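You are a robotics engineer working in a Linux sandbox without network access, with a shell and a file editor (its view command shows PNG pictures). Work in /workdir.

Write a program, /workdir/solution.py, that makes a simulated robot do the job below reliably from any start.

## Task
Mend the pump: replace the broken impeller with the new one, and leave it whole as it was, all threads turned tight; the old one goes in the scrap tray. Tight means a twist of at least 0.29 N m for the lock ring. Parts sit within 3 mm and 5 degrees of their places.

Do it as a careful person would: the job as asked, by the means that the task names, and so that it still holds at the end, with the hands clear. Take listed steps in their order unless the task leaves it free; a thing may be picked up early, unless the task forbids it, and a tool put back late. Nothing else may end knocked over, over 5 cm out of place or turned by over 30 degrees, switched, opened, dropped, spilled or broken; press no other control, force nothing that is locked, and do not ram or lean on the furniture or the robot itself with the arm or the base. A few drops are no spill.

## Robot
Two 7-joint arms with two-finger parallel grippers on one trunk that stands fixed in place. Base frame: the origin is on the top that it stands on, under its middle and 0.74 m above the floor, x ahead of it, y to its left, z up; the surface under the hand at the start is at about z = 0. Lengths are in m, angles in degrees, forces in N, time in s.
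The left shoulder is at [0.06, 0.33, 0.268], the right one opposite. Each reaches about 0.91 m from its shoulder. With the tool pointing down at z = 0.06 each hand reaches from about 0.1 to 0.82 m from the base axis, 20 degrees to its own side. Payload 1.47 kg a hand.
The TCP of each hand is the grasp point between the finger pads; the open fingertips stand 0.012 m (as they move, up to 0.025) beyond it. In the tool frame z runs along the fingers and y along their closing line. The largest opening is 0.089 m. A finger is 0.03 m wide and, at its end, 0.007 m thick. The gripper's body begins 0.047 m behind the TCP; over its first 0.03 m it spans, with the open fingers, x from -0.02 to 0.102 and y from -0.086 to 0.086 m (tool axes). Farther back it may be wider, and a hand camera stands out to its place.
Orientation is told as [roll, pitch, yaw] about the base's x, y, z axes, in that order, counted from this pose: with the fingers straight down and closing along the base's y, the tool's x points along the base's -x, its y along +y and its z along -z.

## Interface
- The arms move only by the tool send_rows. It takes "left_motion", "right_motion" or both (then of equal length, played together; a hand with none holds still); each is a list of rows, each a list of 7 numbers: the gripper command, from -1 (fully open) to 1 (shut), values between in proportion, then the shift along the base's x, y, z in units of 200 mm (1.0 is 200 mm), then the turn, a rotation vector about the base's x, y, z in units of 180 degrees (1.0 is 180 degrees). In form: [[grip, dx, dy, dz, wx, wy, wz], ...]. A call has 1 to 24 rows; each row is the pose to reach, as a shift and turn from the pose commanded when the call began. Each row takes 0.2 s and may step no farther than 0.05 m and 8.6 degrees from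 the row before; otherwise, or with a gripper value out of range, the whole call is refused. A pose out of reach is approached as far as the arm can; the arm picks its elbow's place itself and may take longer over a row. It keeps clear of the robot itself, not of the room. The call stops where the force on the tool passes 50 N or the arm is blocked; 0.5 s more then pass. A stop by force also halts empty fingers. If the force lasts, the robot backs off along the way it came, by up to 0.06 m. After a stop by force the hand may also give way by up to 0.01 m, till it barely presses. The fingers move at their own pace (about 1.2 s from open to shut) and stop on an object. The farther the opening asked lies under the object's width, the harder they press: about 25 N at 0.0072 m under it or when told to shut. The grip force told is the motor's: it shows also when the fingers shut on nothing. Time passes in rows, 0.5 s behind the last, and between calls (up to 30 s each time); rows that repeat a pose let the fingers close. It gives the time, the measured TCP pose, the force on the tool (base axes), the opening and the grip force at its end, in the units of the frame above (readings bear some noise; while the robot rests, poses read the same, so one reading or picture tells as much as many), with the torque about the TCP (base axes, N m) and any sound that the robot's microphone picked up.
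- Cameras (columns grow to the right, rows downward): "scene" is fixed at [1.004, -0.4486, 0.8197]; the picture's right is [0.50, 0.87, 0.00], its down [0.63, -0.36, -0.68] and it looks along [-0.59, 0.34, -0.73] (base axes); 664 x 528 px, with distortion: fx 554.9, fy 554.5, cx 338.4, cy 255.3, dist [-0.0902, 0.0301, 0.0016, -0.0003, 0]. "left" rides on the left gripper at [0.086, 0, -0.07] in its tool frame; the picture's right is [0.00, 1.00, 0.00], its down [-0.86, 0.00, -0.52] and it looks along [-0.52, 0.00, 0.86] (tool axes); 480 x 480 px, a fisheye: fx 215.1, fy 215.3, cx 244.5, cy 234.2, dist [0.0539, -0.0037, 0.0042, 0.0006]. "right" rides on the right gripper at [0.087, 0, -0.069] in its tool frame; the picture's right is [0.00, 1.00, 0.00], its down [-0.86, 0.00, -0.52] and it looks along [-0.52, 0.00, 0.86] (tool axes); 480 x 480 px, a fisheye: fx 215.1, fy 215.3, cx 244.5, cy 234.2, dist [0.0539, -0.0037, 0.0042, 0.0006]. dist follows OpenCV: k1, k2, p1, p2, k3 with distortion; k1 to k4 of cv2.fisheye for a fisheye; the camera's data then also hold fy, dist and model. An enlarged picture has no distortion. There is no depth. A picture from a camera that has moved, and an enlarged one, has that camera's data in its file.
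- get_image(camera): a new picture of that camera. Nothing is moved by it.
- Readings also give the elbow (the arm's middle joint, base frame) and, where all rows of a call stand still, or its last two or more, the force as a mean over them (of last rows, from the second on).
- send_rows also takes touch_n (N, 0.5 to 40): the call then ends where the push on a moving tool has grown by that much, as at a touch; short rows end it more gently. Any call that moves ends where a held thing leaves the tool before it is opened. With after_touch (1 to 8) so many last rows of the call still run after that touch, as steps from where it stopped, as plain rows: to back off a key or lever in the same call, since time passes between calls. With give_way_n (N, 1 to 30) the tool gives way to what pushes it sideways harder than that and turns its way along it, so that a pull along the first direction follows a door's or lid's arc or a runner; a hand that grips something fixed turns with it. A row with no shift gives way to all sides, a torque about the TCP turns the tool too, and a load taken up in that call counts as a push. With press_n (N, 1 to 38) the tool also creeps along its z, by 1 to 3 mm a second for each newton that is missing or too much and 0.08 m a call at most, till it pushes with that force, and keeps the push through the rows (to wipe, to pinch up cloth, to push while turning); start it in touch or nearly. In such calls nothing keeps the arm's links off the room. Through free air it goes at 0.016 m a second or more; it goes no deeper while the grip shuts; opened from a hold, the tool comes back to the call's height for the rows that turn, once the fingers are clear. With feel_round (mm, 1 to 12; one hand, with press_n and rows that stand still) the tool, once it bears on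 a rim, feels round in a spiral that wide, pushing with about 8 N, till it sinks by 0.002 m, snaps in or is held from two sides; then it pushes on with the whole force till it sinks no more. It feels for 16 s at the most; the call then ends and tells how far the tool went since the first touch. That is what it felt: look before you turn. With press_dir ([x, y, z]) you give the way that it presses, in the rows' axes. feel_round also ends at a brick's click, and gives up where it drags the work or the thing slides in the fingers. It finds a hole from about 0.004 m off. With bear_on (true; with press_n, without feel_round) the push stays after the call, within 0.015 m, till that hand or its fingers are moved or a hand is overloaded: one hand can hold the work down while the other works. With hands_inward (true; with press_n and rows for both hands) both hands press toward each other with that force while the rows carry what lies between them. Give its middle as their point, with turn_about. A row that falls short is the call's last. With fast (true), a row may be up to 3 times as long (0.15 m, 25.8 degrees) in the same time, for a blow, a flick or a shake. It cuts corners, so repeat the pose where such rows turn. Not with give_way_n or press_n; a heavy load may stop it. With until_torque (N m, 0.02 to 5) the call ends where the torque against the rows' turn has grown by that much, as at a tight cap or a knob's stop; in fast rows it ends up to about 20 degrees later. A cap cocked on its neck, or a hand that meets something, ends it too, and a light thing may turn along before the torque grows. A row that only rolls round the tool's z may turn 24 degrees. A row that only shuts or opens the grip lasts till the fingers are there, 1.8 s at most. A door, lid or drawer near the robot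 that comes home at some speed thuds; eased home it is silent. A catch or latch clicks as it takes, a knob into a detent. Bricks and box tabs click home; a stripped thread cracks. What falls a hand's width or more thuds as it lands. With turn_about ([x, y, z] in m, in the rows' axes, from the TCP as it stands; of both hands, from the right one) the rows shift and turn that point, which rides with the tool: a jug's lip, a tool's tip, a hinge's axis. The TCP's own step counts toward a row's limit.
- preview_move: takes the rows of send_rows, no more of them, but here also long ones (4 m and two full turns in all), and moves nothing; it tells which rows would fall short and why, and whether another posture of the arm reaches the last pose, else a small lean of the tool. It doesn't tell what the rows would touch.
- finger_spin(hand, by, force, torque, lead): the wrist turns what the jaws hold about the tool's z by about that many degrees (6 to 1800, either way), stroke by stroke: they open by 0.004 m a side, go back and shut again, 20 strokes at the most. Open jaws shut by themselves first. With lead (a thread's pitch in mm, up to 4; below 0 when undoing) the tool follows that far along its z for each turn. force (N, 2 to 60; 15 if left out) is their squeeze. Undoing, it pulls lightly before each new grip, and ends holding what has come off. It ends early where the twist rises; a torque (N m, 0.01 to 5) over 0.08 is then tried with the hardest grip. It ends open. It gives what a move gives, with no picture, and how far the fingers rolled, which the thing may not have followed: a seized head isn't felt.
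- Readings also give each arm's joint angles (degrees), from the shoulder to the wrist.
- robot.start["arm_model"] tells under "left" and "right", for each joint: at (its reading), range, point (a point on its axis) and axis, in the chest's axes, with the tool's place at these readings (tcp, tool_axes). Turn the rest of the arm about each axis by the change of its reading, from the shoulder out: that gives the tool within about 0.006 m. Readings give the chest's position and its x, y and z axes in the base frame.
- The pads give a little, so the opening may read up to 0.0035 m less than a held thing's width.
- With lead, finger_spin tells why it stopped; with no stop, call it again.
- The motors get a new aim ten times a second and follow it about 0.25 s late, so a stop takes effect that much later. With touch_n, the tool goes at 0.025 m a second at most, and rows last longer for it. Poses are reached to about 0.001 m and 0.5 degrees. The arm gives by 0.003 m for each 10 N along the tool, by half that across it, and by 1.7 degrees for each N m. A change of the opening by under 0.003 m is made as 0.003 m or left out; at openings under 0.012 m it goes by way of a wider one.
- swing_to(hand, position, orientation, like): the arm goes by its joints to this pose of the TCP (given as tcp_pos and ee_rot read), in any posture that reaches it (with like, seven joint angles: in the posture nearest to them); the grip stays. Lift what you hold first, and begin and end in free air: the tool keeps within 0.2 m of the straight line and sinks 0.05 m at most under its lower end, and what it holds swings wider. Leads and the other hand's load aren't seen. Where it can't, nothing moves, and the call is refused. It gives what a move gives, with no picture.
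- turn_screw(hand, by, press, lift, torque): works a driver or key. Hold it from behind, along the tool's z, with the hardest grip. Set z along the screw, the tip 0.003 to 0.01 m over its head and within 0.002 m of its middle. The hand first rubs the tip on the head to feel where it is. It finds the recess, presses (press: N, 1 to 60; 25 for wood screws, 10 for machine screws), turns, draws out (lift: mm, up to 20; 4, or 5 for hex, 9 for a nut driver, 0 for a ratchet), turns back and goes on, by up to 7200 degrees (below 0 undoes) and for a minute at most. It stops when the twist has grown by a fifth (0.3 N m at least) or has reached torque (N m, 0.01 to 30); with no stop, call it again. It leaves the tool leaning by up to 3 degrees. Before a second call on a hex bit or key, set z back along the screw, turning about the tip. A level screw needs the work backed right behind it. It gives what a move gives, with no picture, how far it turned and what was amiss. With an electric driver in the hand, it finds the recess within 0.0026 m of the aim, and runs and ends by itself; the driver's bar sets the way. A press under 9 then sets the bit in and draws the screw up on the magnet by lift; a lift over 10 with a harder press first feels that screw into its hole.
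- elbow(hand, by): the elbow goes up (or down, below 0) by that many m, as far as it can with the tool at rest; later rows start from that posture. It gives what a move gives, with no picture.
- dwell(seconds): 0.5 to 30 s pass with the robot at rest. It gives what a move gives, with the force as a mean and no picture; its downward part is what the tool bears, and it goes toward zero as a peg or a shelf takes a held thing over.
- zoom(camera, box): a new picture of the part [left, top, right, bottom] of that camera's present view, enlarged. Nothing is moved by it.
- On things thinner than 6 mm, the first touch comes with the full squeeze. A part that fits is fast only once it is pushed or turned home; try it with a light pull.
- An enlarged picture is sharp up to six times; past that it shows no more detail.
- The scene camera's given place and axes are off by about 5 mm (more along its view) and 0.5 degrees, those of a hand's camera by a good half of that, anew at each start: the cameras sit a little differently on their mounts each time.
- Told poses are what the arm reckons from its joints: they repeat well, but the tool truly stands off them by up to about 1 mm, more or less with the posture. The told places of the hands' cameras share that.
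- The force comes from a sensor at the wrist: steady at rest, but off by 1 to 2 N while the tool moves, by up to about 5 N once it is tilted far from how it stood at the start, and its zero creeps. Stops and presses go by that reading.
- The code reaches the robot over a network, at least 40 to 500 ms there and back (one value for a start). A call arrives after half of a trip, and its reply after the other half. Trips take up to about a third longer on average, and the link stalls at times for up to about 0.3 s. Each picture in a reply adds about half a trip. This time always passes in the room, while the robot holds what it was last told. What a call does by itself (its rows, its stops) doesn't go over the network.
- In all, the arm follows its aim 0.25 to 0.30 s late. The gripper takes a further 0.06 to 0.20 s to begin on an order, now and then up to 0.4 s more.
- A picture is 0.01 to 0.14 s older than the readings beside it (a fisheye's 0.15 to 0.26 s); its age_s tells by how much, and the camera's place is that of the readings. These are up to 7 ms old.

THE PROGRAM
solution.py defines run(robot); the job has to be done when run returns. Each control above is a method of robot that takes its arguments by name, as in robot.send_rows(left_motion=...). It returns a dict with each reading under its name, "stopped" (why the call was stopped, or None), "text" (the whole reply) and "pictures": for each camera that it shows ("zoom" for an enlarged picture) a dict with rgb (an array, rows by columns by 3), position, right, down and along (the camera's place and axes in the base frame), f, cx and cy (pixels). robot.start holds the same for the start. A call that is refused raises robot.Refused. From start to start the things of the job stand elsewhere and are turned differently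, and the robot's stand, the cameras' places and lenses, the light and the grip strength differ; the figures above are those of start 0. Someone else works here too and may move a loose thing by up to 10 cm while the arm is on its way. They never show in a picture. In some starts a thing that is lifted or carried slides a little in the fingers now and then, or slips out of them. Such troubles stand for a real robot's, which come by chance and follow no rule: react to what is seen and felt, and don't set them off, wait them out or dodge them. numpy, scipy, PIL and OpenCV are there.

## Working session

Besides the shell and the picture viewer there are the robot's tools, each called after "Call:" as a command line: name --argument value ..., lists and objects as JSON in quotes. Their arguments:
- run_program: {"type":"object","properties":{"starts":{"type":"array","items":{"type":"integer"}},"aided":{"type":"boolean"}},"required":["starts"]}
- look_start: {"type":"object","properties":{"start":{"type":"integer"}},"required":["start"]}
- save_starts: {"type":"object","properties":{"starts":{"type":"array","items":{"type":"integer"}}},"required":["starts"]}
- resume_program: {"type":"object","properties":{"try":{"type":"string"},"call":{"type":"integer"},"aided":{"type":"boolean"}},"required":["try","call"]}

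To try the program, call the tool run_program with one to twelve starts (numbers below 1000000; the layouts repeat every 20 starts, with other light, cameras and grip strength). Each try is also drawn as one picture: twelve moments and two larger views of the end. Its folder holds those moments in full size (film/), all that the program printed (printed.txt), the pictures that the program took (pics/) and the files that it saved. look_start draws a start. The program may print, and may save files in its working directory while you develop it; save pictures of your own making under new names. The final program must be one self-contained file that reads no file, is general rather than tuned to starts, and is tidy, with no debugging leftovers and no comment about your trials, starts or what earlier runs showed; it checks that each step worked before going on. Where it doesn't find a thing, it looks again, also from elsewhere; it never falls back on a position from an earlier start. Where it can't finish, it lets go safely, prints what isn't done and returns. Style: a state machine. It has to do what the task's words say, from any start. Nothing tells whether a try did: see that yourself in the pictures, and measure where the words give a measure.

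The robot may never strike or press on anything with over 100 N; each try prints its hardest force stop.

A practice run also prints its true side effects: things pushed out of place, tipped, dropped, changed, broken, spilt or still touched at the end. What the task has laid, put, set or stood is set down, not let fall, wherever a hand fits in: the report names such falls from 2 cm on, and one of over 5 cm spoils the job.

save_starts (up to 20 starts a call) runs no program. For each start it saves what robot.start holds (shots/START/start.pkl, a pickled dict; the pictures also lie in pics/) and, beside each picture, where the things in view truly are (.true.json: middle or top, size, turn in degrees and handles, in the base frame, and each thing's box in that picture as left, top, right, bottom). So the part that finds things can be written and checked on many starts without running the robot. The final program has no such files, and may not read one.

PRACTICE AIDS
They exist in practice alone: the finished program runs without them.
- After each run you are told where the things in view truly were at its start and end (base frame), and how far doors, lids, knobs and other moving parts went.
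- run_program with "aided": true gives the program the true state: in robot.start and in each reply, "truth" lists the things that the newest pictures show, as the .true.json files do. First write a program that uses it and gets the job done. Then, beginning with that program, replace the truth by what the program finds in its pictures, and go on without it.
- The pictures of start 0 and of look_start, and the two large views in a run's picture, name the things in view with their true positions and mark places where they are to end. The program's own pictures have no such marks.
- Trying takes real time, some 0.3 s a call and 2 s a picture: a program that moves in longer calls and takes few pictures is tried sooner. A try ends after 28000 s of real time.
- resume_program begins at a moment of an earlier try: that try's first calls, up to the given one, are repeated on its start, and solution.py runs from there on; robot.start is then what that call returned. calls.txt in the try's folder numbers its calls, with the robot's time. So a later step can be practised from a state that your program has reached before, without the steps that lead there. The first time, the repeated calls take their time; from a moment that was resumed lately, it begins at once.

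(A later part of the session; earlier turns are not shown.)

View /workdir/runs/052_start317/film.png

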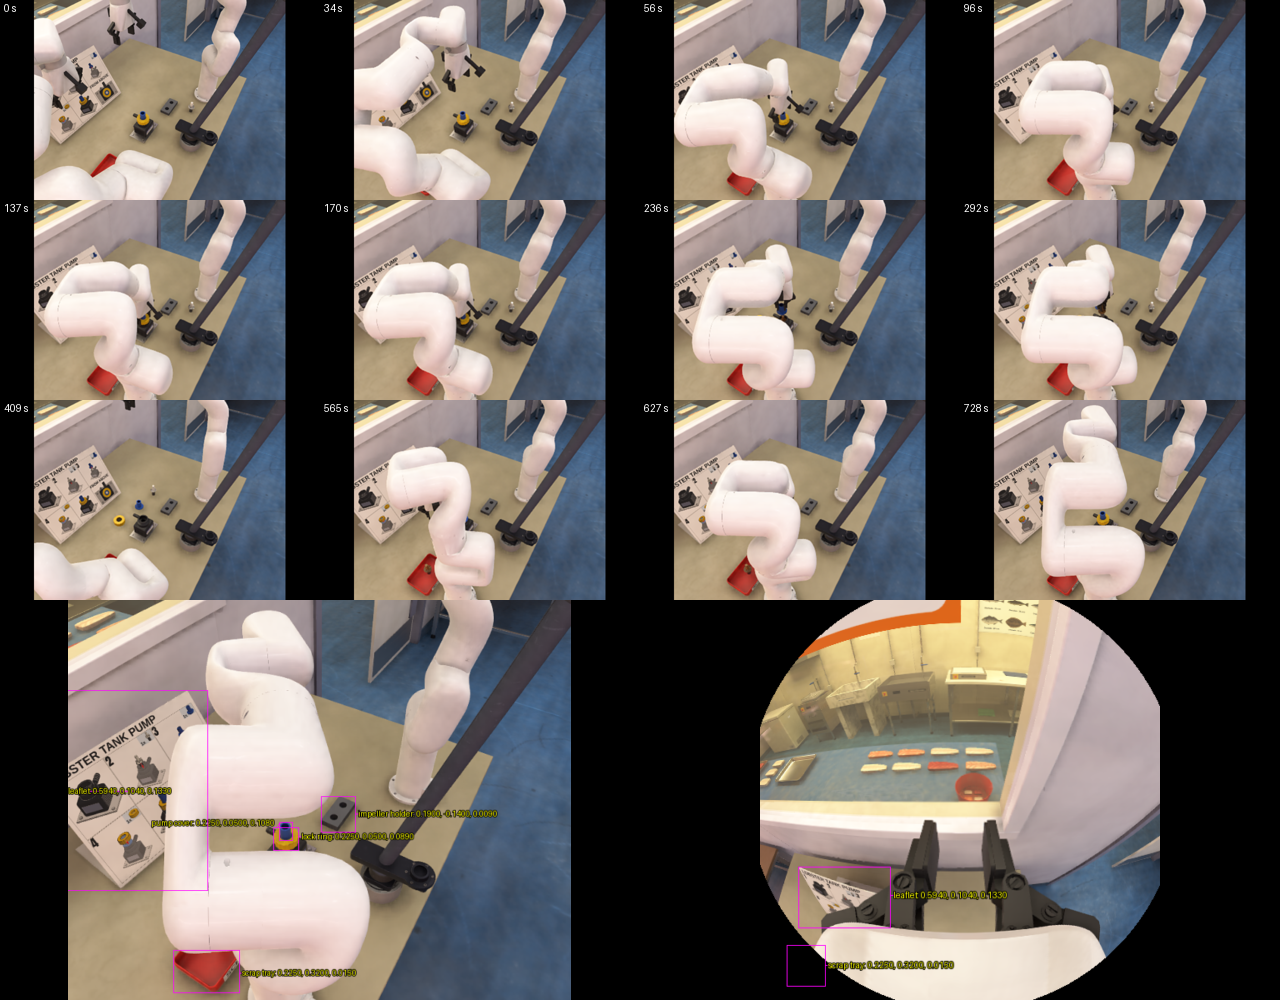

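View /workdir/view/a.png

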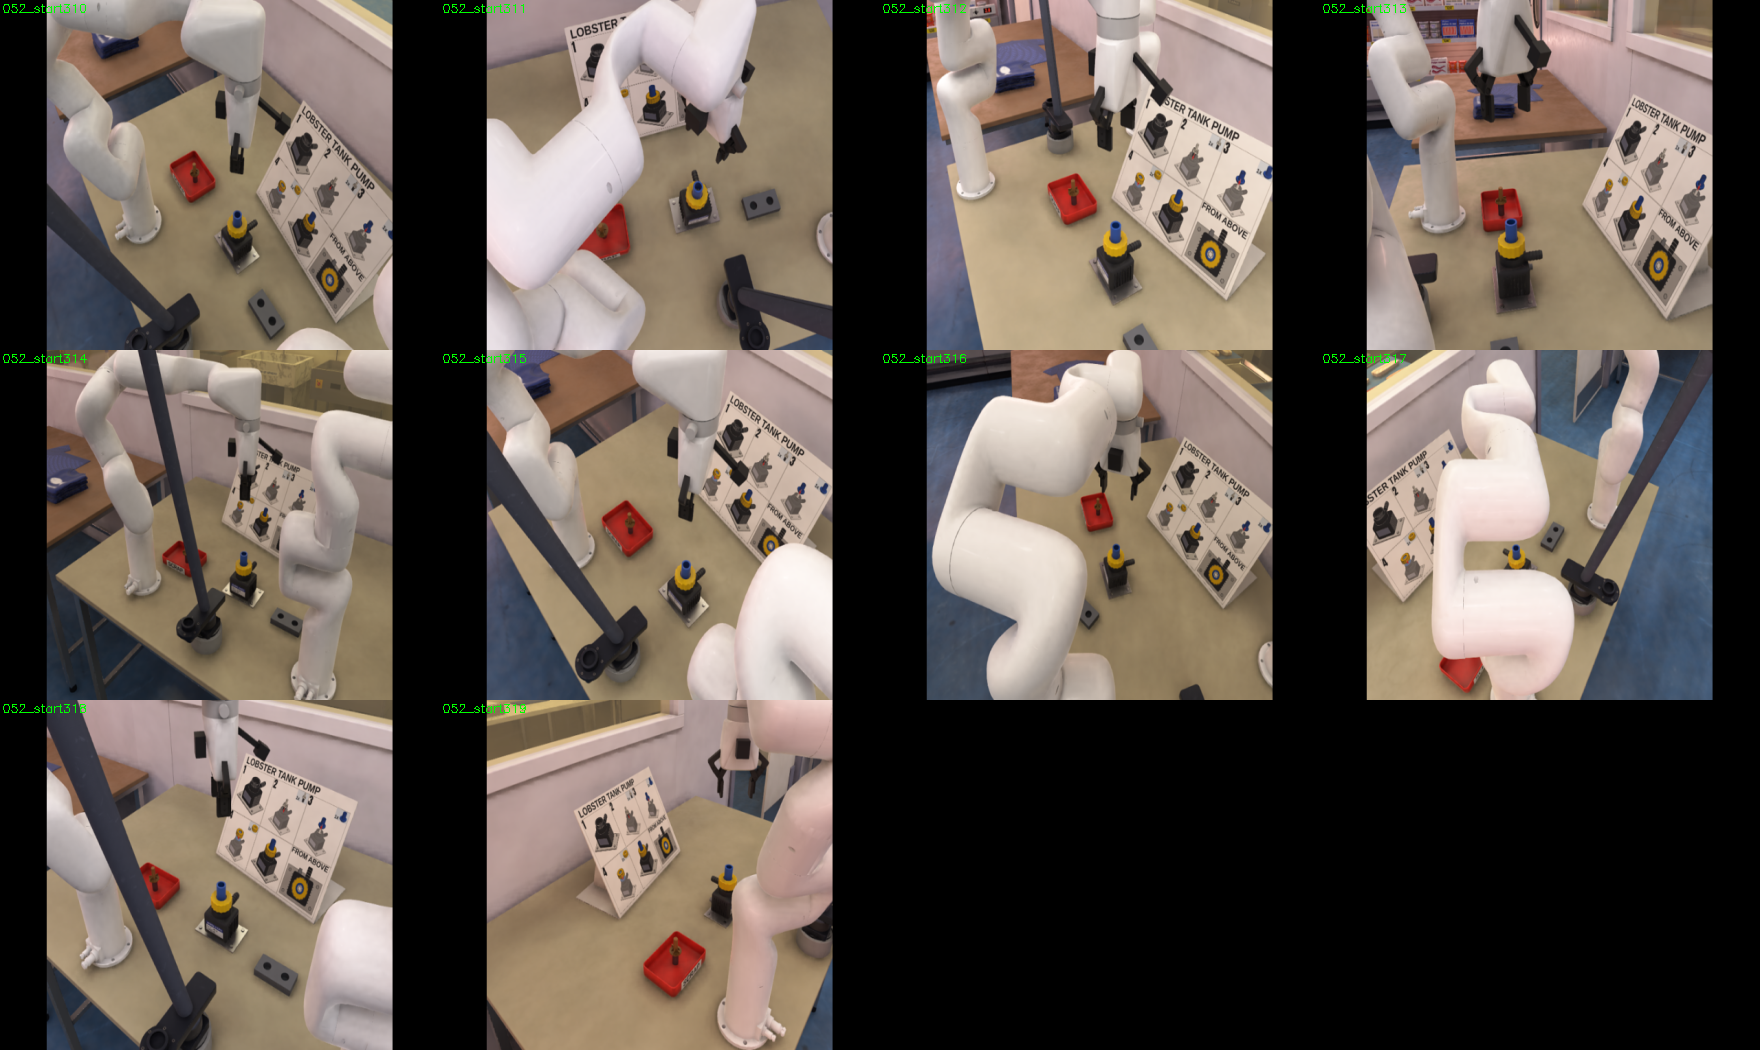

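```bash
cd /workdir && tail -25 runs/052_start317/calls.txt | cut -c1-200; ls runs/052_start317/pics | grep png | tail -8; sed -n 1130,1597p solution.py
```

```text
490 665.1 s send_rows
491 666.2 s send_rows
492 667.4 s send_rows
493 668.5 s send_rows
494 669.5 s send_rows
495 670.4 s send_rows
496 670.6 s zoom
497 672.5 s send_rows
498 676.2 s send_rows
499 677.7 s send_rows
500 681.5 s send_rows
501 682.5 s send_rows
502 683.4 s send_rows
503 683.6 s zoom
504 702.5 s finger_spin
505 715.3 s finger_spin
506 716.4 s send_rows
507 718.3 s send_rows
508 719.2 s send_rows
509 719.3 s zoom
510 720.4 s send_rows
511 720.6 s zoom
512 722.3 s send_rows
513 726.4 s send_rows
514 727.5 s send_rows
513_zoom.png
514_left.png
524_zoom.png
535_zoom.png
547_zoom.png
554_zoom.png
561_zoom.png
563_zoom.png
        self.visits = Counter({key: count for key, count in self.visits.items() if key[1] == "refit"})
        if self.visits[0, "refit"] > 2:
            raise Stuck("the lock ring doesn't go home")
        return self.back_off

    def finish(self):
        self.travel(self.arm.frame(at(self.pump, LOOKOUT)))
        print(f"The pump is mended; its lock ring was turned tight with {TORQUE} N m.")
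        return None

    def recover(self):
        """The part has slipped out: let it come to rest and look for it under the hand."""
        print(f"The {self.part.name} slipped out of the fingers.")
        below = self.part.middle(self.held.out_of(self.arm.tool))
        over_pump = apart(below, self.pump) < 0.01
        self.known[self.part] = Pose(at(below, self.part.seat if over_pump else 0.0), UP)
        self.held, self.retakes = None, 4
        self.arm.wait(10)
        return self.back_off

    def back_off(self):
        """Rise clear of the work and take stock."""
        if self.held is None:
            self.arm.fingers(max(self.arm.gap, self.part.width + SPARE))
        try:
            self.rise()
        except Blocked:
            self.unwind()
        if self.held is not None:
            return self.inspect
        if self.pump is None:
            return self.survey
        return self.locate if self.steps else self.screw_on

    def give_up(self, trouble):
        """Put down what is held, on a free spot or else on what is under it, clear the hand and say what is left."""
        troubles = (Slipped, Blocked, Stuck, self.robot.Refused)
        if self.held is not None:
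            with suppress(*troubles):
                self.set_down()
            with suppress(*troubles):
                self.move(self.arm.aim.at_height(0.0), 0.004, touch_n=3)
            self.held = None
        with suppress(*troubles):
            self.back_off()
        todo = [f"the {part.name} {goal}" for part, goal in self.steps] + ["the lock ring turned tight"]
        print(f"Stopped: {trouble}. Not done: {'; '.join(todo)}.")

    # ------------------------------------------------------------------------ moving

    def move(self, goal, step=0.03, **options):
        """Move the working arm in a line. Gives whether a touch or twist that was felt for ended the move."""
        stopped = self.arm.go(goal, step, **options)
        if self.held is not None and (self.arm.gap < self.part.width / 2 or "left the tool" in (stopped or "")):
            raise Slipped
        if stopped and (stopped == OUT_OF_REACH or not {"touch_n", "until_torque", "feel_round"} & set(options)):
            raise Blocked
        return bool(stopped)

    def route(self, goal):
        """The way to a frame: up, across and down; higher up if something tall stands in the way."""
        arm, here = self.arm, self.arm.aim
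        up = here.at_height(max(here.pos[2], TRAVEL))
        across = goal.at_height(max(goal.pos[2], TRAVEL, min(here.pos[2], LOOKOUT)))
        room = [self.room.clearance(np.vstack(arm.hull(frame, arm.gap)[:2])).min()
                for frame in [up, *arm.line(up, across, 0.03, 15.0)]]
        if min(room) < min(0.01, room[0] - 0.005, room[-1] - 0.005):
            height = LOOKOUT if self.held is None else LOOKOUT + 0.04
            high = [frame.at_height(max(frame.pos[2], height)) for frame in (up, across)]
            if arm.reaches(high):
                up, across = high
        return [up, across, goal]

    def travel(self, goal, direct=False):
        """Go to a frame, feeling the way where it is low. Gives whether the hand touched something."""
        step = 0.03 if self.held is None else 0.02
        if not (direct or goal.is_like(self.arm.aim.at_height(goal.pos[2]), 0.004, 9.0)):
            for frame in self.route(goal)[:2]:
                if not frame.is_like(self.arm.aim, 0.001, 0.5):
                    self.move(frame, step)
        if goal.pos[2] > min(self.arm.aim.pos[2], TRAVEL) - 0.004:
            return self.move(goal, step)
        if self.arm.aim.pos[2] > TRAVEL + 0.02:
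            self.move(goal.at_height(TRAVEL), step)
        return self.move(goal, 0.005, touch_n=6)

    def rise(self):
        if self.arm.aim.pos[2] < TRAVEL - 0.001:
            self.move(self.arm.aim.at_height(TRAVEL), 0.03 if self.held is None else 0.01)
        self.arm.aim = self.arm.tool

    def take_over(self, arm):
        """Go on with this arm, once the other one is parked high up on its own side.

        That one stretches out before it rises, so that its elbow doesn't swing back and out toward a wall.
        """
        idle = self.helper if arm is self.main else self.main
        park = idle.frame(idle.shoulder + (0.55, 0.0, 0.72), 0.0, -70.0)
        if not idle.tool.is_like(park, 0.05, 20.0):
            if self.pump is not None and idle is self.arm and idle.is_wound_up:
                self.unwind()
            raised = idle.aim.at_height(max(idle.aim.pos[2], 0.38))
            ahead = idle.frame(idle.shoulder + (0.48, 0.0, raised.pos[2]))
            for frame in (raised, idle.frame(raised.pos), ahead, park):
                if idle.go(frame) not in (None, OUT_OF_REACH):
                    raise Blocked
        self.arm = arm
        if arm.is_wound_up:
            self.unwind()

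    def unwind(self):
        """Bring the hand high over the middle of the table, and there swing the arm into its usual posture."""
        arm = self.arm
        home, goal = (arm.frame(at(arm.shoulder + reach * unit(TABLE_MIDDLE - arm.shoulder), SWING))
                      for reach in (0.46, 0.55))
        with suppress(Blocked):
            self.move(arm.aim.at_height(max(arm.aim.pos[2], LOOKOUT)))
        if arm.aim.pos[2] < TRAVEL and self.move(home, 0.005, touch_n=12):
            raise Blocked
        if arm.go(home) not in (None, OUT_OF_REACH):
            raise Blocked
        with suppress(self.robot.Refused):
            arm.swing(goal)

    def shut_on(self, part):
        self.arm.fingers(0.0)
        return abs(self.arm.gap - part.width) < 0.005

    def sink(self, entry):
        """Lower the held part till it bears on the pump. Gives the height of its foot there."""
        depth = self.held.out_of(self.arm.tool).foot[2]
        for _ in range(3):
            if depth < entry.rest + 0.002:
                break
            self.move(self.arm.aim.moved(UP * (entry.rest - 0.004 - depth)), 0.0015, touch_n=3)
            depth = self.held.out_of(self.arm.tool).foot[2]
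            if depth > entry.gate - 0.003:
                break
        return depth

    def lower_onto(self, floor):
        """Lower the held part till it bears on the floor of that height."""
        def height():
            return self.part.lowest(self.held.out_of(self.arm.tool)) - floor

        slack = 0.005 if self.arm is self.main else CAMERA_ERROR
        near = slack + 0.003
        self.measure_grip()
        for _ in range(3):
            if height() > near + 0.004:
                self.move(self.arm.aim.moved(UP * (near - height())), 0.004, touch_n=4)
            if self.move(self.arm.aim.moved(-UP * (height() + near)), 0.002, touch_n=3) and height() < slack:
                return
            self.measure_grip()
            if abs(height()) < slack:
                return
        raise Blocked

    # ------------------------------------------------------------------------ planning

    def clearance(self, points):
        """How far the points are from the nearest thing on the table, not counting the present part."""
        things = [(apart(points, self.pump) - 0.05, 0.09)]
        things += [(apart(points, part.middle(pose)) - 0.035, part.highest(pose))
                   for part, pose in self.known.items() if part is not self.part]
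        if self.tray:
            things.append((-self.tray.depth(points), Tray.HEIGHT))
        distances = [np.maximum(aside, points[..., 2] - top) for aside, top in things]
        return np.min([self.room.clearance(points), *distances], axis=0)

    def crowding(self, frame, gap):
        """A cost that grows as the hand and the wrist, in this frame, come near to other things."""
        fingers, body, wrist = self.arm.hull(frame, gap)
        hand_lack = np.maximum(1 - self.clearance(np.vstack([fingers, body])) / 0.025, 0.0)
        wrist_lack = np.maximum(1 - (self.clearance(wrist) - WRIST_RADIUS) / 0.03, 0.0)
        overlap = np.maximum(hand_lack - 1, 0.0).sum()
        grounded = body[:, 2].min() < 0.005
        return 0.4 * hand_lack @ hand_lack + 4 * (overlap + wrist_lack @ wrist_lack) + 100 * grounded

    def easiest(self, plans, costs, tries=None, gap=None):
        """The index of the cheapest plan (frames to go to in turn) within reach, counting in how crowded it is."""
        gap = gap or self.part.width + SPARE
        totals = [cost + max(self.crowding(frame, gap) for frame in plan) for plan, cost in zip(plans, costs)]
        for index in np.argsort(totals)[:tries]:
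            first, *rest = plans[index]
            if self.arm.reaches(self.route(first) + rest):
                return index
        return None

    def grips(self, pose):
        """The ways to take the present part in this pose, each with its cost."""
        if pose.tilt > 160.0:
            return [(Grip(False, twist, LEAN_RANGE[0]), abs(twist) / 300) for twist in TWISTS]
        along = [(Grip(False, twist, lean), abs(twist) / 300 + abs(lean) / 7) for lean in LEANS for twist in TWISTS]
        ways = [(0, 0, 2.5), (180, 0, 3.0), (0, -22, 4.0), (180, -22, 4.0), (0, 22, 4.0), (180, 22, 4.0)]
        if pose.tilt > 35.0:
            along, ways = [], [(0, LEAN_RANGE[0], 5.0 if self.steps[0][1] == TRAY else 0.0)] + ways
        shifts = (0.0, 0.009, -0.004 if pose.tilt > 50.0 else -0.009)
        across = [(Grip(True, twist, lean, roll, shift), cost + abs(roll) / 10 + 200 * abs(shift))
                  for twist, lean, cost in ways for roll in (0, 25, -25) for shift in shifts]
        return along + across if pose.tilt > 10.0 else along

    def grip_frames(self, part, pose, grip):
        """The tool's frame from which it sets out to take the part, and the one in which it shuts on it."""
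        if grip.across:
            roll = turn(pose.axis * grip.roll)
            way, rot = roll @ UP, roll @ tool_axes(heading(pose.axis) + grip.twist, grip.lean)
            pinch = pose.point(part.hold - 0.013) + grip.shift * unit(at(pose.axis, 0.0))
            goal = Frame(pinch - PINCH * rot[:, 2], rot)
        elif pose.tilt > 90.0:
            way, goal = UP, self.arm.frame(pose.point(part.hold - 0.013), grip.twist, grip.lean)
            goal = goal.moved(-PINCH * goal.rot[:, 2])
        else:
            way = UP if pose.tilt < 5.0 else pose.axis
            goal = self.arm.frame(pose.point(part.hold - PINCH) + way * PINCH, grip.twist, grip.lean)
            goal = Frame(goal.pos, swing(UP, way) @ goal.rot)
        gap = opening(part, pose)
        floor = max(part.lowest(pose), HOUSING.height if part in (OLD, NEW) and self.is_seated(part, pose) else 0.0)
        too_deep = floor + 0.002 - lowest_fingertip(goal, gap if grip.roll else part.width)
        goal = goal.moved(way * max(too_deep, 0.0) / way[2])
        return [goal.moved(way * (part.highest(pose) + 0.01 - lowest_fingertip(goal, gap)) / way[2]), goal]

    def choose_grip(self, part, pose):
        """Choose the arm, and give the grip with which it is to take the part; None if neither arm reaches it."""
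        for_tray = self.steps[0][1] == TRAY
        if for_tray and self.tray is None:
            self.find_tray()
        grips, place = self.grips(pose), part.middle(pose)
        tried = [grip for grip, where in self.tried_grips if norm(where - place) < 0.02]
        for arm in (self.main, self.helper):
            self.take_over(arm)
            plans = [self.grip_frames(part, pose, grip) for grip, _ in grips]
            plans = [[hover, goal, goal.at_height(TRAVEL)] for hover, goal in plans]
            costs = [cost + sum(np.equal(grip, other).sum() + 2 * (grip == other) for other in tried)
                     for grip, cost in grips]
            if for_tray and pose.tilt < 35.0:
                suited = [lean for lean in LEANS[:2] if self.tray_frame(Pose(UP * part.hold, -UP), lean)]
                costs = np.add(costs, [0 if grip.across or grip.lean in suited else 20 for grip, _ in grips])
            choice = self.easiest(plans, costs, gap=opening(part, pose))
            if choice is not None:
                self.tried_grips.append((grips[choice][0], place))
                return grips[choice][0]
        return None

    def with_regrip(self, frame):
        """The plan to put the held part down with the tool in this frame, and to take it again in the best way."""
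        pose = self.held.out_of(frame)
        grip, _ = min(self.grips(pose), key=lambda option: option[1])
        hover, goal = self.grip_frames(self.part, pose, grip)
        return [frame, frame.at_height(TRAVEL), hover.at_height(TRAVEL), goal]

    def held_angle(self):
        """The lean of the tool that would make the held part upright."""
        return math.degrees(math.atan2(-self.held.axis[0], -self.held.axis[2]))

    def is_straight(self):
        """Whether the held part lies along the tool and is gripped well enough to be fitted."""
        return abs(self.held_angle()) < 7.0 and abs(self.held.foot[2] - self.part.hold - 0.003) < 0.009

    def resting_lean(self):
        """The lean with which to put the held part down, and whether it then ends upright."""
        angle = self.held_angle()
        for rest in self.part.rests:
            wanted = angle - math.copysign(rest, angle)
            lean = float(np.clip(wanted, *LEAN_RANGE))
            if abs(wanted - lean) <= self.part.rock:
                return lean, rest == 0.0
        return lean, False

    def placing(self, point, floor, twist, lean, held=None):
        """The tool's frame that has the held part's middle over the point and its lowest edge on the floor."""
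        frame = self.arm.frame(point, twist, lean)
        pose = (held or self.held).out_of(frame)
        return frame.moved(at(point - self.part.middle(pose), floor - self.part.lowest(pose)))

    def tray_frame(self, held, lean):
        """A frame within reach that puts a part held like that into the tray, as near its middle as can be."""
        inward = unit(self.arm.shoulder - self.tray.centre)
        for shift in (0.0, 0.015, -0.015, 0.03, -0.03, 0.042):
            spot = self.tray.centre + inward * shift
            if self.tray.depth(spot) > 0.028:
                frames = [self.placing(spot, Tray.FLOOR, twist, lean, held) for twist in TWISTS]
                choice = self.easiest([[frame] for frame in frames], [abs(twist) / 100 for twist in TWISTS], tries=2)
                if choice is not None:
                    return frames[choice]
        return None

    def free_spots(self):
        """Spots on the bare table with room round them, handy for the main arm, best first."""
        grid = table_grid(0.01, 0.01)
        room = self.clearance(grid)
        merit = np.minimum(room, 0.085) - 0.15 * apart(grid, self.pump)
        for arm in (self.main, self.arm):
            merit -= 0.6 * np.maximum(abs(apart(grid, arm.shoulder) - 0.43) - 0.14, 0.0)
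        merit -= 0.4 * np.maximum(0.2 - grid[..., 0], 0.0)
        merit -= 0.4 * np.maximum(-self.arm.sense * grid[..., 1] - 0.08, 0.0)
        usable = room > 0.045
        for spot in self.bad_spots:
            usable &= apart(grid, spot) > 0.05
        for _ in range(14):
            if usable.any():
                spot = at(grid[usable][merit[usable].argmax()], 0.0)
                usable &= apart(grid, spot) > 0.05
                yield spot

    # ------------------------------------------------------------------------ looking

    def is_seated(self, part, pose):
        """Whether the part sits straight on the pump's axis, no higher than where it is let go."""
        rest = ENTRIES[part].rest if part in ENTRIES else part.seat
        return apart(part.middle(pose), self.pump) < 0.004 and pose.foot[2] < rest + 0.0035 and pose.tilt < 4.5

    def has_arrived(self, part, pose, goal):
        if goal == PUMP:
            return self.is_seated(part, pose)
        if goal == ASIDE:
            return part.lowest(pose) < 0.03
        return self.tray is not None and self.tray.depth(part.middle(pose)) > 0.008 and part.lowest(pose) < 0.015

    @staticmethod
    def is_near(part, pose, other, distance):
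        return norm(part.middle(pose) - part.middle(other)) < distance and angle_between(pose.axis, other.axis) < 12.0

    def hiding(self, part):
        """The solids behind which some of the part may be hidden."""
        if self.pump is None:
            return []
        return [(HOUSING, Pose(self.pump, UP))] + [
            (other, pose) for other, pose in self.known.items() if other is not part and part is not CLOSED]

    def look_round(self, camera):
        view = camera.wide()
        if camera.arm:
            self.room.add(view)
            self.tray = Tray.seen_in(view) or self.tray
        return view

    def lookouts(self, near=None):
        """Bring one camera after another to a new view of the table."""
        if self.pump is None:
            yield from (self.main.camera, self.helper.camera, self.scene)
        centre = TABLE_MIDDLE if self.pump is None else self.pump
        around = [centre + 0.17 * turn(UP * bearing)[:, 0] for bearing in (-90, 90, 180, 0)]
        plan = [(near, 0), (near, 110)] if near is not None else []
        plan += [(centre, twist) for twist in (0, 110, -110)]
        plan += [(point, twist) for point in around for twist in (0, 110)]
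        first = max(self.visits[len(self.steps), "locate"] - 2, 0) % 5
        for arm in (self.main, self.helper):
            self.take_over(arm)
            for point, twist in plan[first:] + plan[:first]:
                frame = arm.frame(at(point, LOOKOUT), twist * arm.sense)
                cramped = point[0] < 0.1 or (arm is self.helper and apart(point, arm.shoulder) < 0.45)
                if not cramped and arm.reaches(self.route(frame)):
                    self.travel(frame)
                    yield arm.camera
            yield self.scene

    def find(self, part):
        """The part's pose: looked for where it was last known, then all over the table, less fussily as it goes on."""
        last = self.known.get(part)
        near = last and part.middle(last)
        if last and apart(near, self.arm.aim.pos) < 0.05:
            seen = self.sight(part, self.arm.camera, near, last)
            if seen.score > GOOD:
                self.look_round(self.arm.camera)
                return seen.pose
        for count, camera in enumerate(self.lookouts(near)):
            view = self.look_round(camera)
            leads = [(near, last)] if last else []
            leads += [(place, None) for place in likely_places(part, view, 0.1 if part is CLOSED else 0.03, 4)]
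            for place, expected in leads:
                seen = self.sight(part, camera, place, expected)
                if seen.score > GOOD - 0.015 * count and seen.pose and not self.is_print(part, seen.pose):
                    return seen.pose
        raise Stuck(f"the {part.name} is nowhere to be seen")

    def find_tray(self):
        for camera in self.lookouts():
            self.look_round(camera)
            if self.tray:
                return
        raise Stuck("the scrap tray is nowhere to be seen")

    def is_print(self, part, pose):
        """Whether what looks like the part on the table can only be a picture of it on the leaflet."""
        return part.lowest(pose) < 0.03 and self.room.is_covered(part.middle(pose))

    def guesses(self, part, view, point, expected):
        """Rounds of groups of poses that the part may have near the line of sight to the point.

        The usual ones come first. With each round comes the handicap that its fits have to make up for.
        """
        def on(floor, tilt=0.0, step=360.0):
            bearings = np.arange(0.0, 360.0, step) if 0.0 < tilt < 180.0 else [0.0]
            axes = [turn(UP * bearing) @ turn([0.0, tilt, 0.0]) @ UP for bearing in bearings]
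            return [view.onto_floor(part, part.centred(point, axis), floor) for axis in axes]

        yield 0.0, [[expected] if expected else on(part.seat if part is CLOSED else 0.0)]
        if part is CLOSED:
            return
        floors, seats = [HOLDER_HEIGHT], []
        if apart(part.middle(on(0.08)[0]), self.pump) < 0.07:
            floors += [0.075, HOUSING.height]
            seats = [[Pose(at(self.pump, z), UP)] for z in {part.seat, *ENTRIES.get(part, (0.075,))[-2:]}]
        yield 0.02, seats + [on(0.0, tilt, 7.5) for tilt in part.rests]
        yield 0.12, ([on(floor, tilt, 15.0) for floor in floors for tilt in part.rests]
                     + [on(floor, tilt, 450.0 / tilt) for floor in (0.0, *floors) for tilt in (15.0, 30.0, 45.0, 60.0)])

    def sight(self, part, camera, point, expected=None, thorough=True):
        """Take a close look at a point. Gives the part's pose if it is there, and how sure that is."""
        if camera.arm:
            camera.arm.wait(1)
        view = camera.close_up(point, 0.065 if thorough else 0.05)
        best = Fit(None, LIKELY)
        for handicap, groups in self.guesses(part, view, point, expected) if view else ():
            pose, score = best_fit(part, view, groups, [0.01, 0.01, 0.005, 4.0, 4.0, 4.0], 0.03,
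                                   others=self.hiding(part), enough=45)
            if score - handicap > best.score and part.lowest(pose) > -CAMERA_ERROR:
                best = Fit(pose, score - handicap)
            if best.score > SURE or not thorough:
                break
        if best.pose is None:
            return Fit(None, 0.0)
        if camera is self.main.camera or part.lowest(best.pose) > CAMERA_ERROR:
            return best
        # The other cameras aren't calibrated; from near by, a part on the table shows their error along the view.
        resting = view.onto_floor(part, best.pose, 0.0)
        if norm(view.eye.pos - point) < 0.3:
            camera.error[2] += (resting.foot - best.pose.foot) @ view.told.rot[:, 2]
        return Fit(resting, best.score)

    def measure_grip(self):
        """Look at where the held part sits between the fingers. Gives whether that could be made out."""
        self.arm.wait(1)
        part, tool = self.part, self.arm.tool
        view = self.arm.camera.close_up(part.middle(self.held.out_of(tool)), 0.047)
        if view is None:
            return False
        pinch = UP * PINCH
        centred = self.held.moved(-pinch - [0.0, part.middle(self.held)[1], 0.0])
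        best = Fit(None, LIKELY)
        for shifts, tilts in (((0.0,), (0.0,)), ((-0.006, -0.003, 0.0, 0.003, 0.006), (-20.0, -10.0, 0.0, 10.0, 20.0))):
            groups = [[centred.out_of(Frame(pinch + [shift, 0.0, 0.0], turn([0.0, tilt, 0.0]))).out_of(tool)
                       for tilt in tilts] for shift in shifts]
            fit = best_fit(part, view, groups, [0.001, 0.005, 0.005, 3.0, 1.0, 1.0], 0.015,
                           tool.rot[:, [1, 2, 0]], self.hiding(part))
            best = max(best, fit, key=by_score)
            if best.score > SURE:
                break
        if best.pose:
            self.held = best.pose.within(tool)
        return best.pose is not None

    def ring_height(self):
        """How far the ring on the pump stands over its seat, or None if it isn't seen to sit straight there."""
        last = Pose(at(self.pump, self.known[RING].foot[2]), UP)
        self.arm.wait(1)
        view = self.arm.camera.close_up(RING.middle(last), 0.047)
        pose, score = best_fit(RING, view, [[last]], [0.0005, 0.003, 0.0005, 2.0, 2.0, 2.0], 0.008,
                               self.arm.tool.rot[:, [1, 2, 0]], self.hiding(RING))
        if score < LIKELY or pose.tilt > 4.5:
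            return None
        self.known[RING] = pose
        return pose.foot[2] - RING.seat


def run(robot):
    Job(robot).run()
```

```bash
cd /workdir && sed -n 905,1135p solution.py; python3 - <<'E'
import cv2, numpy as np
d='runs/052_start317/'
ims=[cv2.resize(cv2.imread(d+'pics/'+n),(480,480)) for n in ['513_zoom.png','514_left.png','554_zoom.png','561_zoom.png','563_zoom.png']]
f=cv2.imread(d+'film/10_627s.png'); g=cv2.imread(d+'film/11_728s.png')
ims.append(cv2.resize(g,(480,480)))
cv2.imwrite('view/b.png',np.vstack([np.hstack(ims[:3]),np.hstack(ims[3:])]))
E
```

```text
        views = []
        for height in (LOOKOUT, 0.2, 0.128):
            for share in (1, 0, -1):
                self.travel(arm.frame(at(pose.foot, height), share * twist), direct=share != 1 or height < TRAVEL)
                arm.wait()
                if height == LOOKOUT:
                    self.look_round(arm.camera)
                else:
                    views.append(arm.camera.close_up(CLOSED.middle(pose), 0.055))
            twist = -twist
            if height > TRAVEL:
                pose = self.sight(CLOSED, arm.camera, CLOSED.middle(pose)).pose
                if pose is None:
                    return self.survey
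                pose = Pose(at(pose.foot, CLOSED.seat), UP)
        pose, score = calibrate(views, pose)
        if score < GOOD:
            return self.measure_pump
        self.pump = self.room.middle = at(pose.foot, 0.0)
        self.known = {part: Pose(at(self.pump, part.seat), UP) for part in (RING, COVER, OLD)}
        return self.take_stock

    def take_stock(self):
        """Before the pump is opened, see that the spare part is there, and where."""
        self.known[NEW] = self.find(NEW)
        return self.locate

    def locate(self):
        """See where the present step's part is, and tick the step off if it has been put where it belongs."""
        part, goal = self.steps[0]
        pose = self.known[part] = self.find(part)
        if not self.has_arrived(part, pose, goal):
            return self.grasp
        if self.retakes and goal != ASIDE:
            self.retakes -= 1
            return self.grasp
        self.retakes = 0
        self.steps.pop(0)
        return self.locate if self.steps else self.screw_on

    def grasp(self):
        """Come down on the part, looking on the way that it is still there, and shut the fingers on it."""
        part, pose = self.part, self.known[self.part]
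        grip = self.choose_grip(part, pose)
        if grip is None:
            if not self.retakes:
                raise Stuck(f"the {part.name} is out of reach")
            self.retakes = 0
            return self.locate
        arm = self.arm
        arm.fingers(opening(part, pose))
        for last in (False, True):
            hover, goal = self.grip_frames(part, pose, grip)
            if last:
                if not hover.is_like(arm.aim, 0.02, 20.0):
                    return self.back_off
                if self.move(hover, 0.005, touch_n=6):
                    raise Blocked
                arm.settle()
                if self.move(goal, 0.004, touch_n=5):
                    if norm(arm.tool.pos - goal.pos) > 0.006:
                        raise Blocked
                    self.move(arm.aim.moved(UP * 0.0015))
            elif self.travel(hover):
                raise Blocked
            if not self.is_seated(part, pose):
                seen = self.sight(part, arm.camera, part.middle(pose), pose, thorough=False).pose
                if seen is None or not self.is_near(part, seen, pose, 0.004 if last else 0.015):
                    return self.back_off
                pose = self.known[part] = seen
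        arm.settle()
        if not self.shut_on(part):
            return self.back_off
        return self.unscrew if part is RING and self.is_seated(part, pose) else self.lift

    def unscrew(self):
        """Pull lightly at the ring; as long as it holds, undo it by another stroke."""
        arm = self.arm
        grip, before = arm.aim, arm.tool.pos[2]
        arm.play([grip.moved(UP * 0.003)] * 4)
        if arm.tool.pos[2] - before > 0.002:
            self.known[RING] = Pose(at(self.pump, arm.tool.pos[2] - RING.hold), UP)
            return self.lift
        self.move(grip)
        arm.fingers(RING.width + SPARE)
        self.move(arm.frame(grip.pos, -STROKE))
        arm.settle()
        if not self.shut_on(RING):
            return self.back_off
        height = min(grip.pos[2] + PITCH * STROKE / 180, ENTRIES[RING].rest + RING.hold + 0.001)
        self.move(arm.frame(at(grip.pos, height), STROKE))
        return self.unscrew

    def lift(self):
        """Ease the part up and out, and bring it to the height for carrying."""
        start = self.arm.aim
        self.held = self.known[self.part].within(self.arm.tool)
        if self.move(start.moved(UP * 0.02), 0.004, touch_n=12):
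            self.move(start)
            self.held = None
            return self.back_off
        self.move(start.moved(UP * 0.055), 0.01)
        self.move(start.at_height(TRAVEL), 0.02)
        return self.inspect

    def inspect(self):
        """Look at how the part sits in the fingers and decide where it goes."""
        goal = self.steps[0][1]
        measured = self.measure_grip()
        if goal == TRAY:
            return self.scrap
        if goal == PUMP and measured and self.arm is self.main and self.is_straight():
            return self.insert
        return self.set_down

    def set_down(self):
        """Put the part on a free spot of the table: upright if this grip allows, else so that the next one can."""
        lean, upright = self.resting_lean()
        spots = [(spot, twist, rank / 6) for rank, spot in enumerate(self.free_spots()) for twist in TWISTS]
        frames = [self.placing(spot, 0.0, twist, lean) for spot, twist, _ in spots]
        choice = None
        if not upright:
            plans = [self.with_regrip(frame) for frame in frames]
            costs = [cost + abs(self.arm.twist_of(plan[-1])) / 100 for plan, (_, _, cost) in zip(plans, spots)]
            choice = self.easiest(plans, costs, tries=40)
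        if choice is None:
            choice = self.easiest([[frame] for frame in frames], [cost + abs(twist) / 300 for _, twist, cost in spots])
        if choice is None:
            if not self.arm.is_wound_up:
                raise Stuck("there is no free spot on the table within reach")
            self.unwind()
            return self.inspect
        self.bad_spots.append(spots[choice][0])
        self.travel(frames[choice].moved(UP * 0.03))
        self.lower_onto(0.0)
        if upright:
            self.bad_spots.pop()
        return self.let_go

    def scrap(self):
        """Put the part down in the tray, looking on the way that the tray is still there."""
        lean, _ = self.resting_lean()
        frame = self.tray and self.tray_frame(self.held, lean)
        if frame is None:
            return self.set_down
        spot = self.part.middle(self.held.out_of(frame))
        for goal in (frame.at_height(TRAVEL), frame.moved(UP * (Tray.HEIGHT + 0.012))):
            self.travel(goal)
            self.tray = Tray.seen_in(self.arm.camera.wide())
            if self.tray is None or self.tray.depth(spot) < 0.022:
                return self.back_off
        self.lower_onto(Tray.FLOOR)
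        return self.let_go

    def insert(self):
        """One try at lowering the part into its place. If it lands on the rim, feel round for the way in."""
        arm, part, entry = self.arm, self.part, ENTRIES[self.part]
        centre = (self.pump + at(self.known[COVER].foot, 0.0)) / 2 if part is RING else self.pump
        self.travel(self.placing(centre, entry.above, 0.0, self.held_angle()))
        if not (self.measure_grip() and self.is_straight()):
            return self.set_down
        above = self.placing(centre, entry.above, 0.0, self.held_angle())
        self.move(above, 0.01)
        arm.settle()
        for height in entry.gate + np.array([0.016, 0.012, 0.008, 0.005, 0.002]):
            foot = self.held.out_of(arm.tool).foot
            if self.move(arm.aim.moved(at(0.6 * (centre - foot), height - foot[2])), 0.003, touch_n=4):
                break
        else:
            depth = self.sink(entry)
            if depth > entry.gate - 0.003:
                self.move(arm.aim, press_n=6, feel_round=3)
                depth = self.sink(entry)
            if depth < entry.gate - 0.004:
                return self.let_go
        self.move(arm.aim.at_height(above.pos[2]), 0.006)
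        return self.set_down if self.visits[len(self.steps), "insert"] % 4 == 0 else self.insert

    def let_go(self):
        self.known[self.part] = self.held.out_of(self.arm.tool)
        self.held, self.retakes = None, 0
        self.arm.fingers(self.part.width + SPARE)
        self.move(self.arm.aim.moved(UP * 0.04), 0.01)
        self.rise()
        return self.locate

    def screw_on(self):
        """Look how far the ring has to go, and do it up by one long stroke unless it is nearly home."""
        arm = self.main
        arm.fingers(RING.width + SPARE)
        self.take_over(arm)
        start = arm.frame(at(self.pump, self.known[RING].foot[2] + RING.hold), STROKE)
        if self.travel(start, direct=apart(arm.aim.pos, self.pump) < 0.004):
            raise Blocked
        arm.settle()
        left = self.ring_height()
        if left is None or (left > 0.004 and self.visits[0, "screw_on"] % 7 == 0):
            return self.refit
        if left < HOME:
            return self.tighten
        if not self.shut_on(RING):
            return self.back_off
        if self.move(arm.frame(start.pos, -STROKE), press_n=4, until_torque=0.2):
            return self.check
        return self.screw_on

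    def tighten(self):
        """Spin the ring on till the wrist feels the torque, then see that it withstands it in a fresh grip."""
        self.is_tight = all(self.arm.spin(angle, TORQUE, PITCH) for angle in (540.0, 40.0))
        return self.check

    def check(self):
        """Let go of the ring and see that it sits as deep as at first, with the cover under it."""
        self.arm.fingers(RING.width + SPARE)
        self.move(self.arm.aim.at_height(0.15), 0.01)
        closed = Pose(at(self.pump, CLOSED.seat), UP)
        seen = self.sight(CLOSED, self.arm.camera, CLOSED.middle(closed), closed, thorough=False).pose
        left = self.ring_height()
        if seen is None or left is None or left > HOME or seen.tilt > 3.0:
            return self.refit
        return self.finish if self.is_tight else self.screw_on

    def refit(self):
        """The ring doesn't go home: take it off again and start over from the cover."""
        self.steps, self.is_tight = [(RING, ASIDE), (COVER, PUMP), (RING, PUMP)], False
        self.visits = Counter({key: count for key, count in self.visits.items() if key[1] == "refit"})
        if self.visits[0, "refit"] > 2:
            raise Stuck("the lock ring doesn't go home")
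        return self.back_off

    def finish(self):
```

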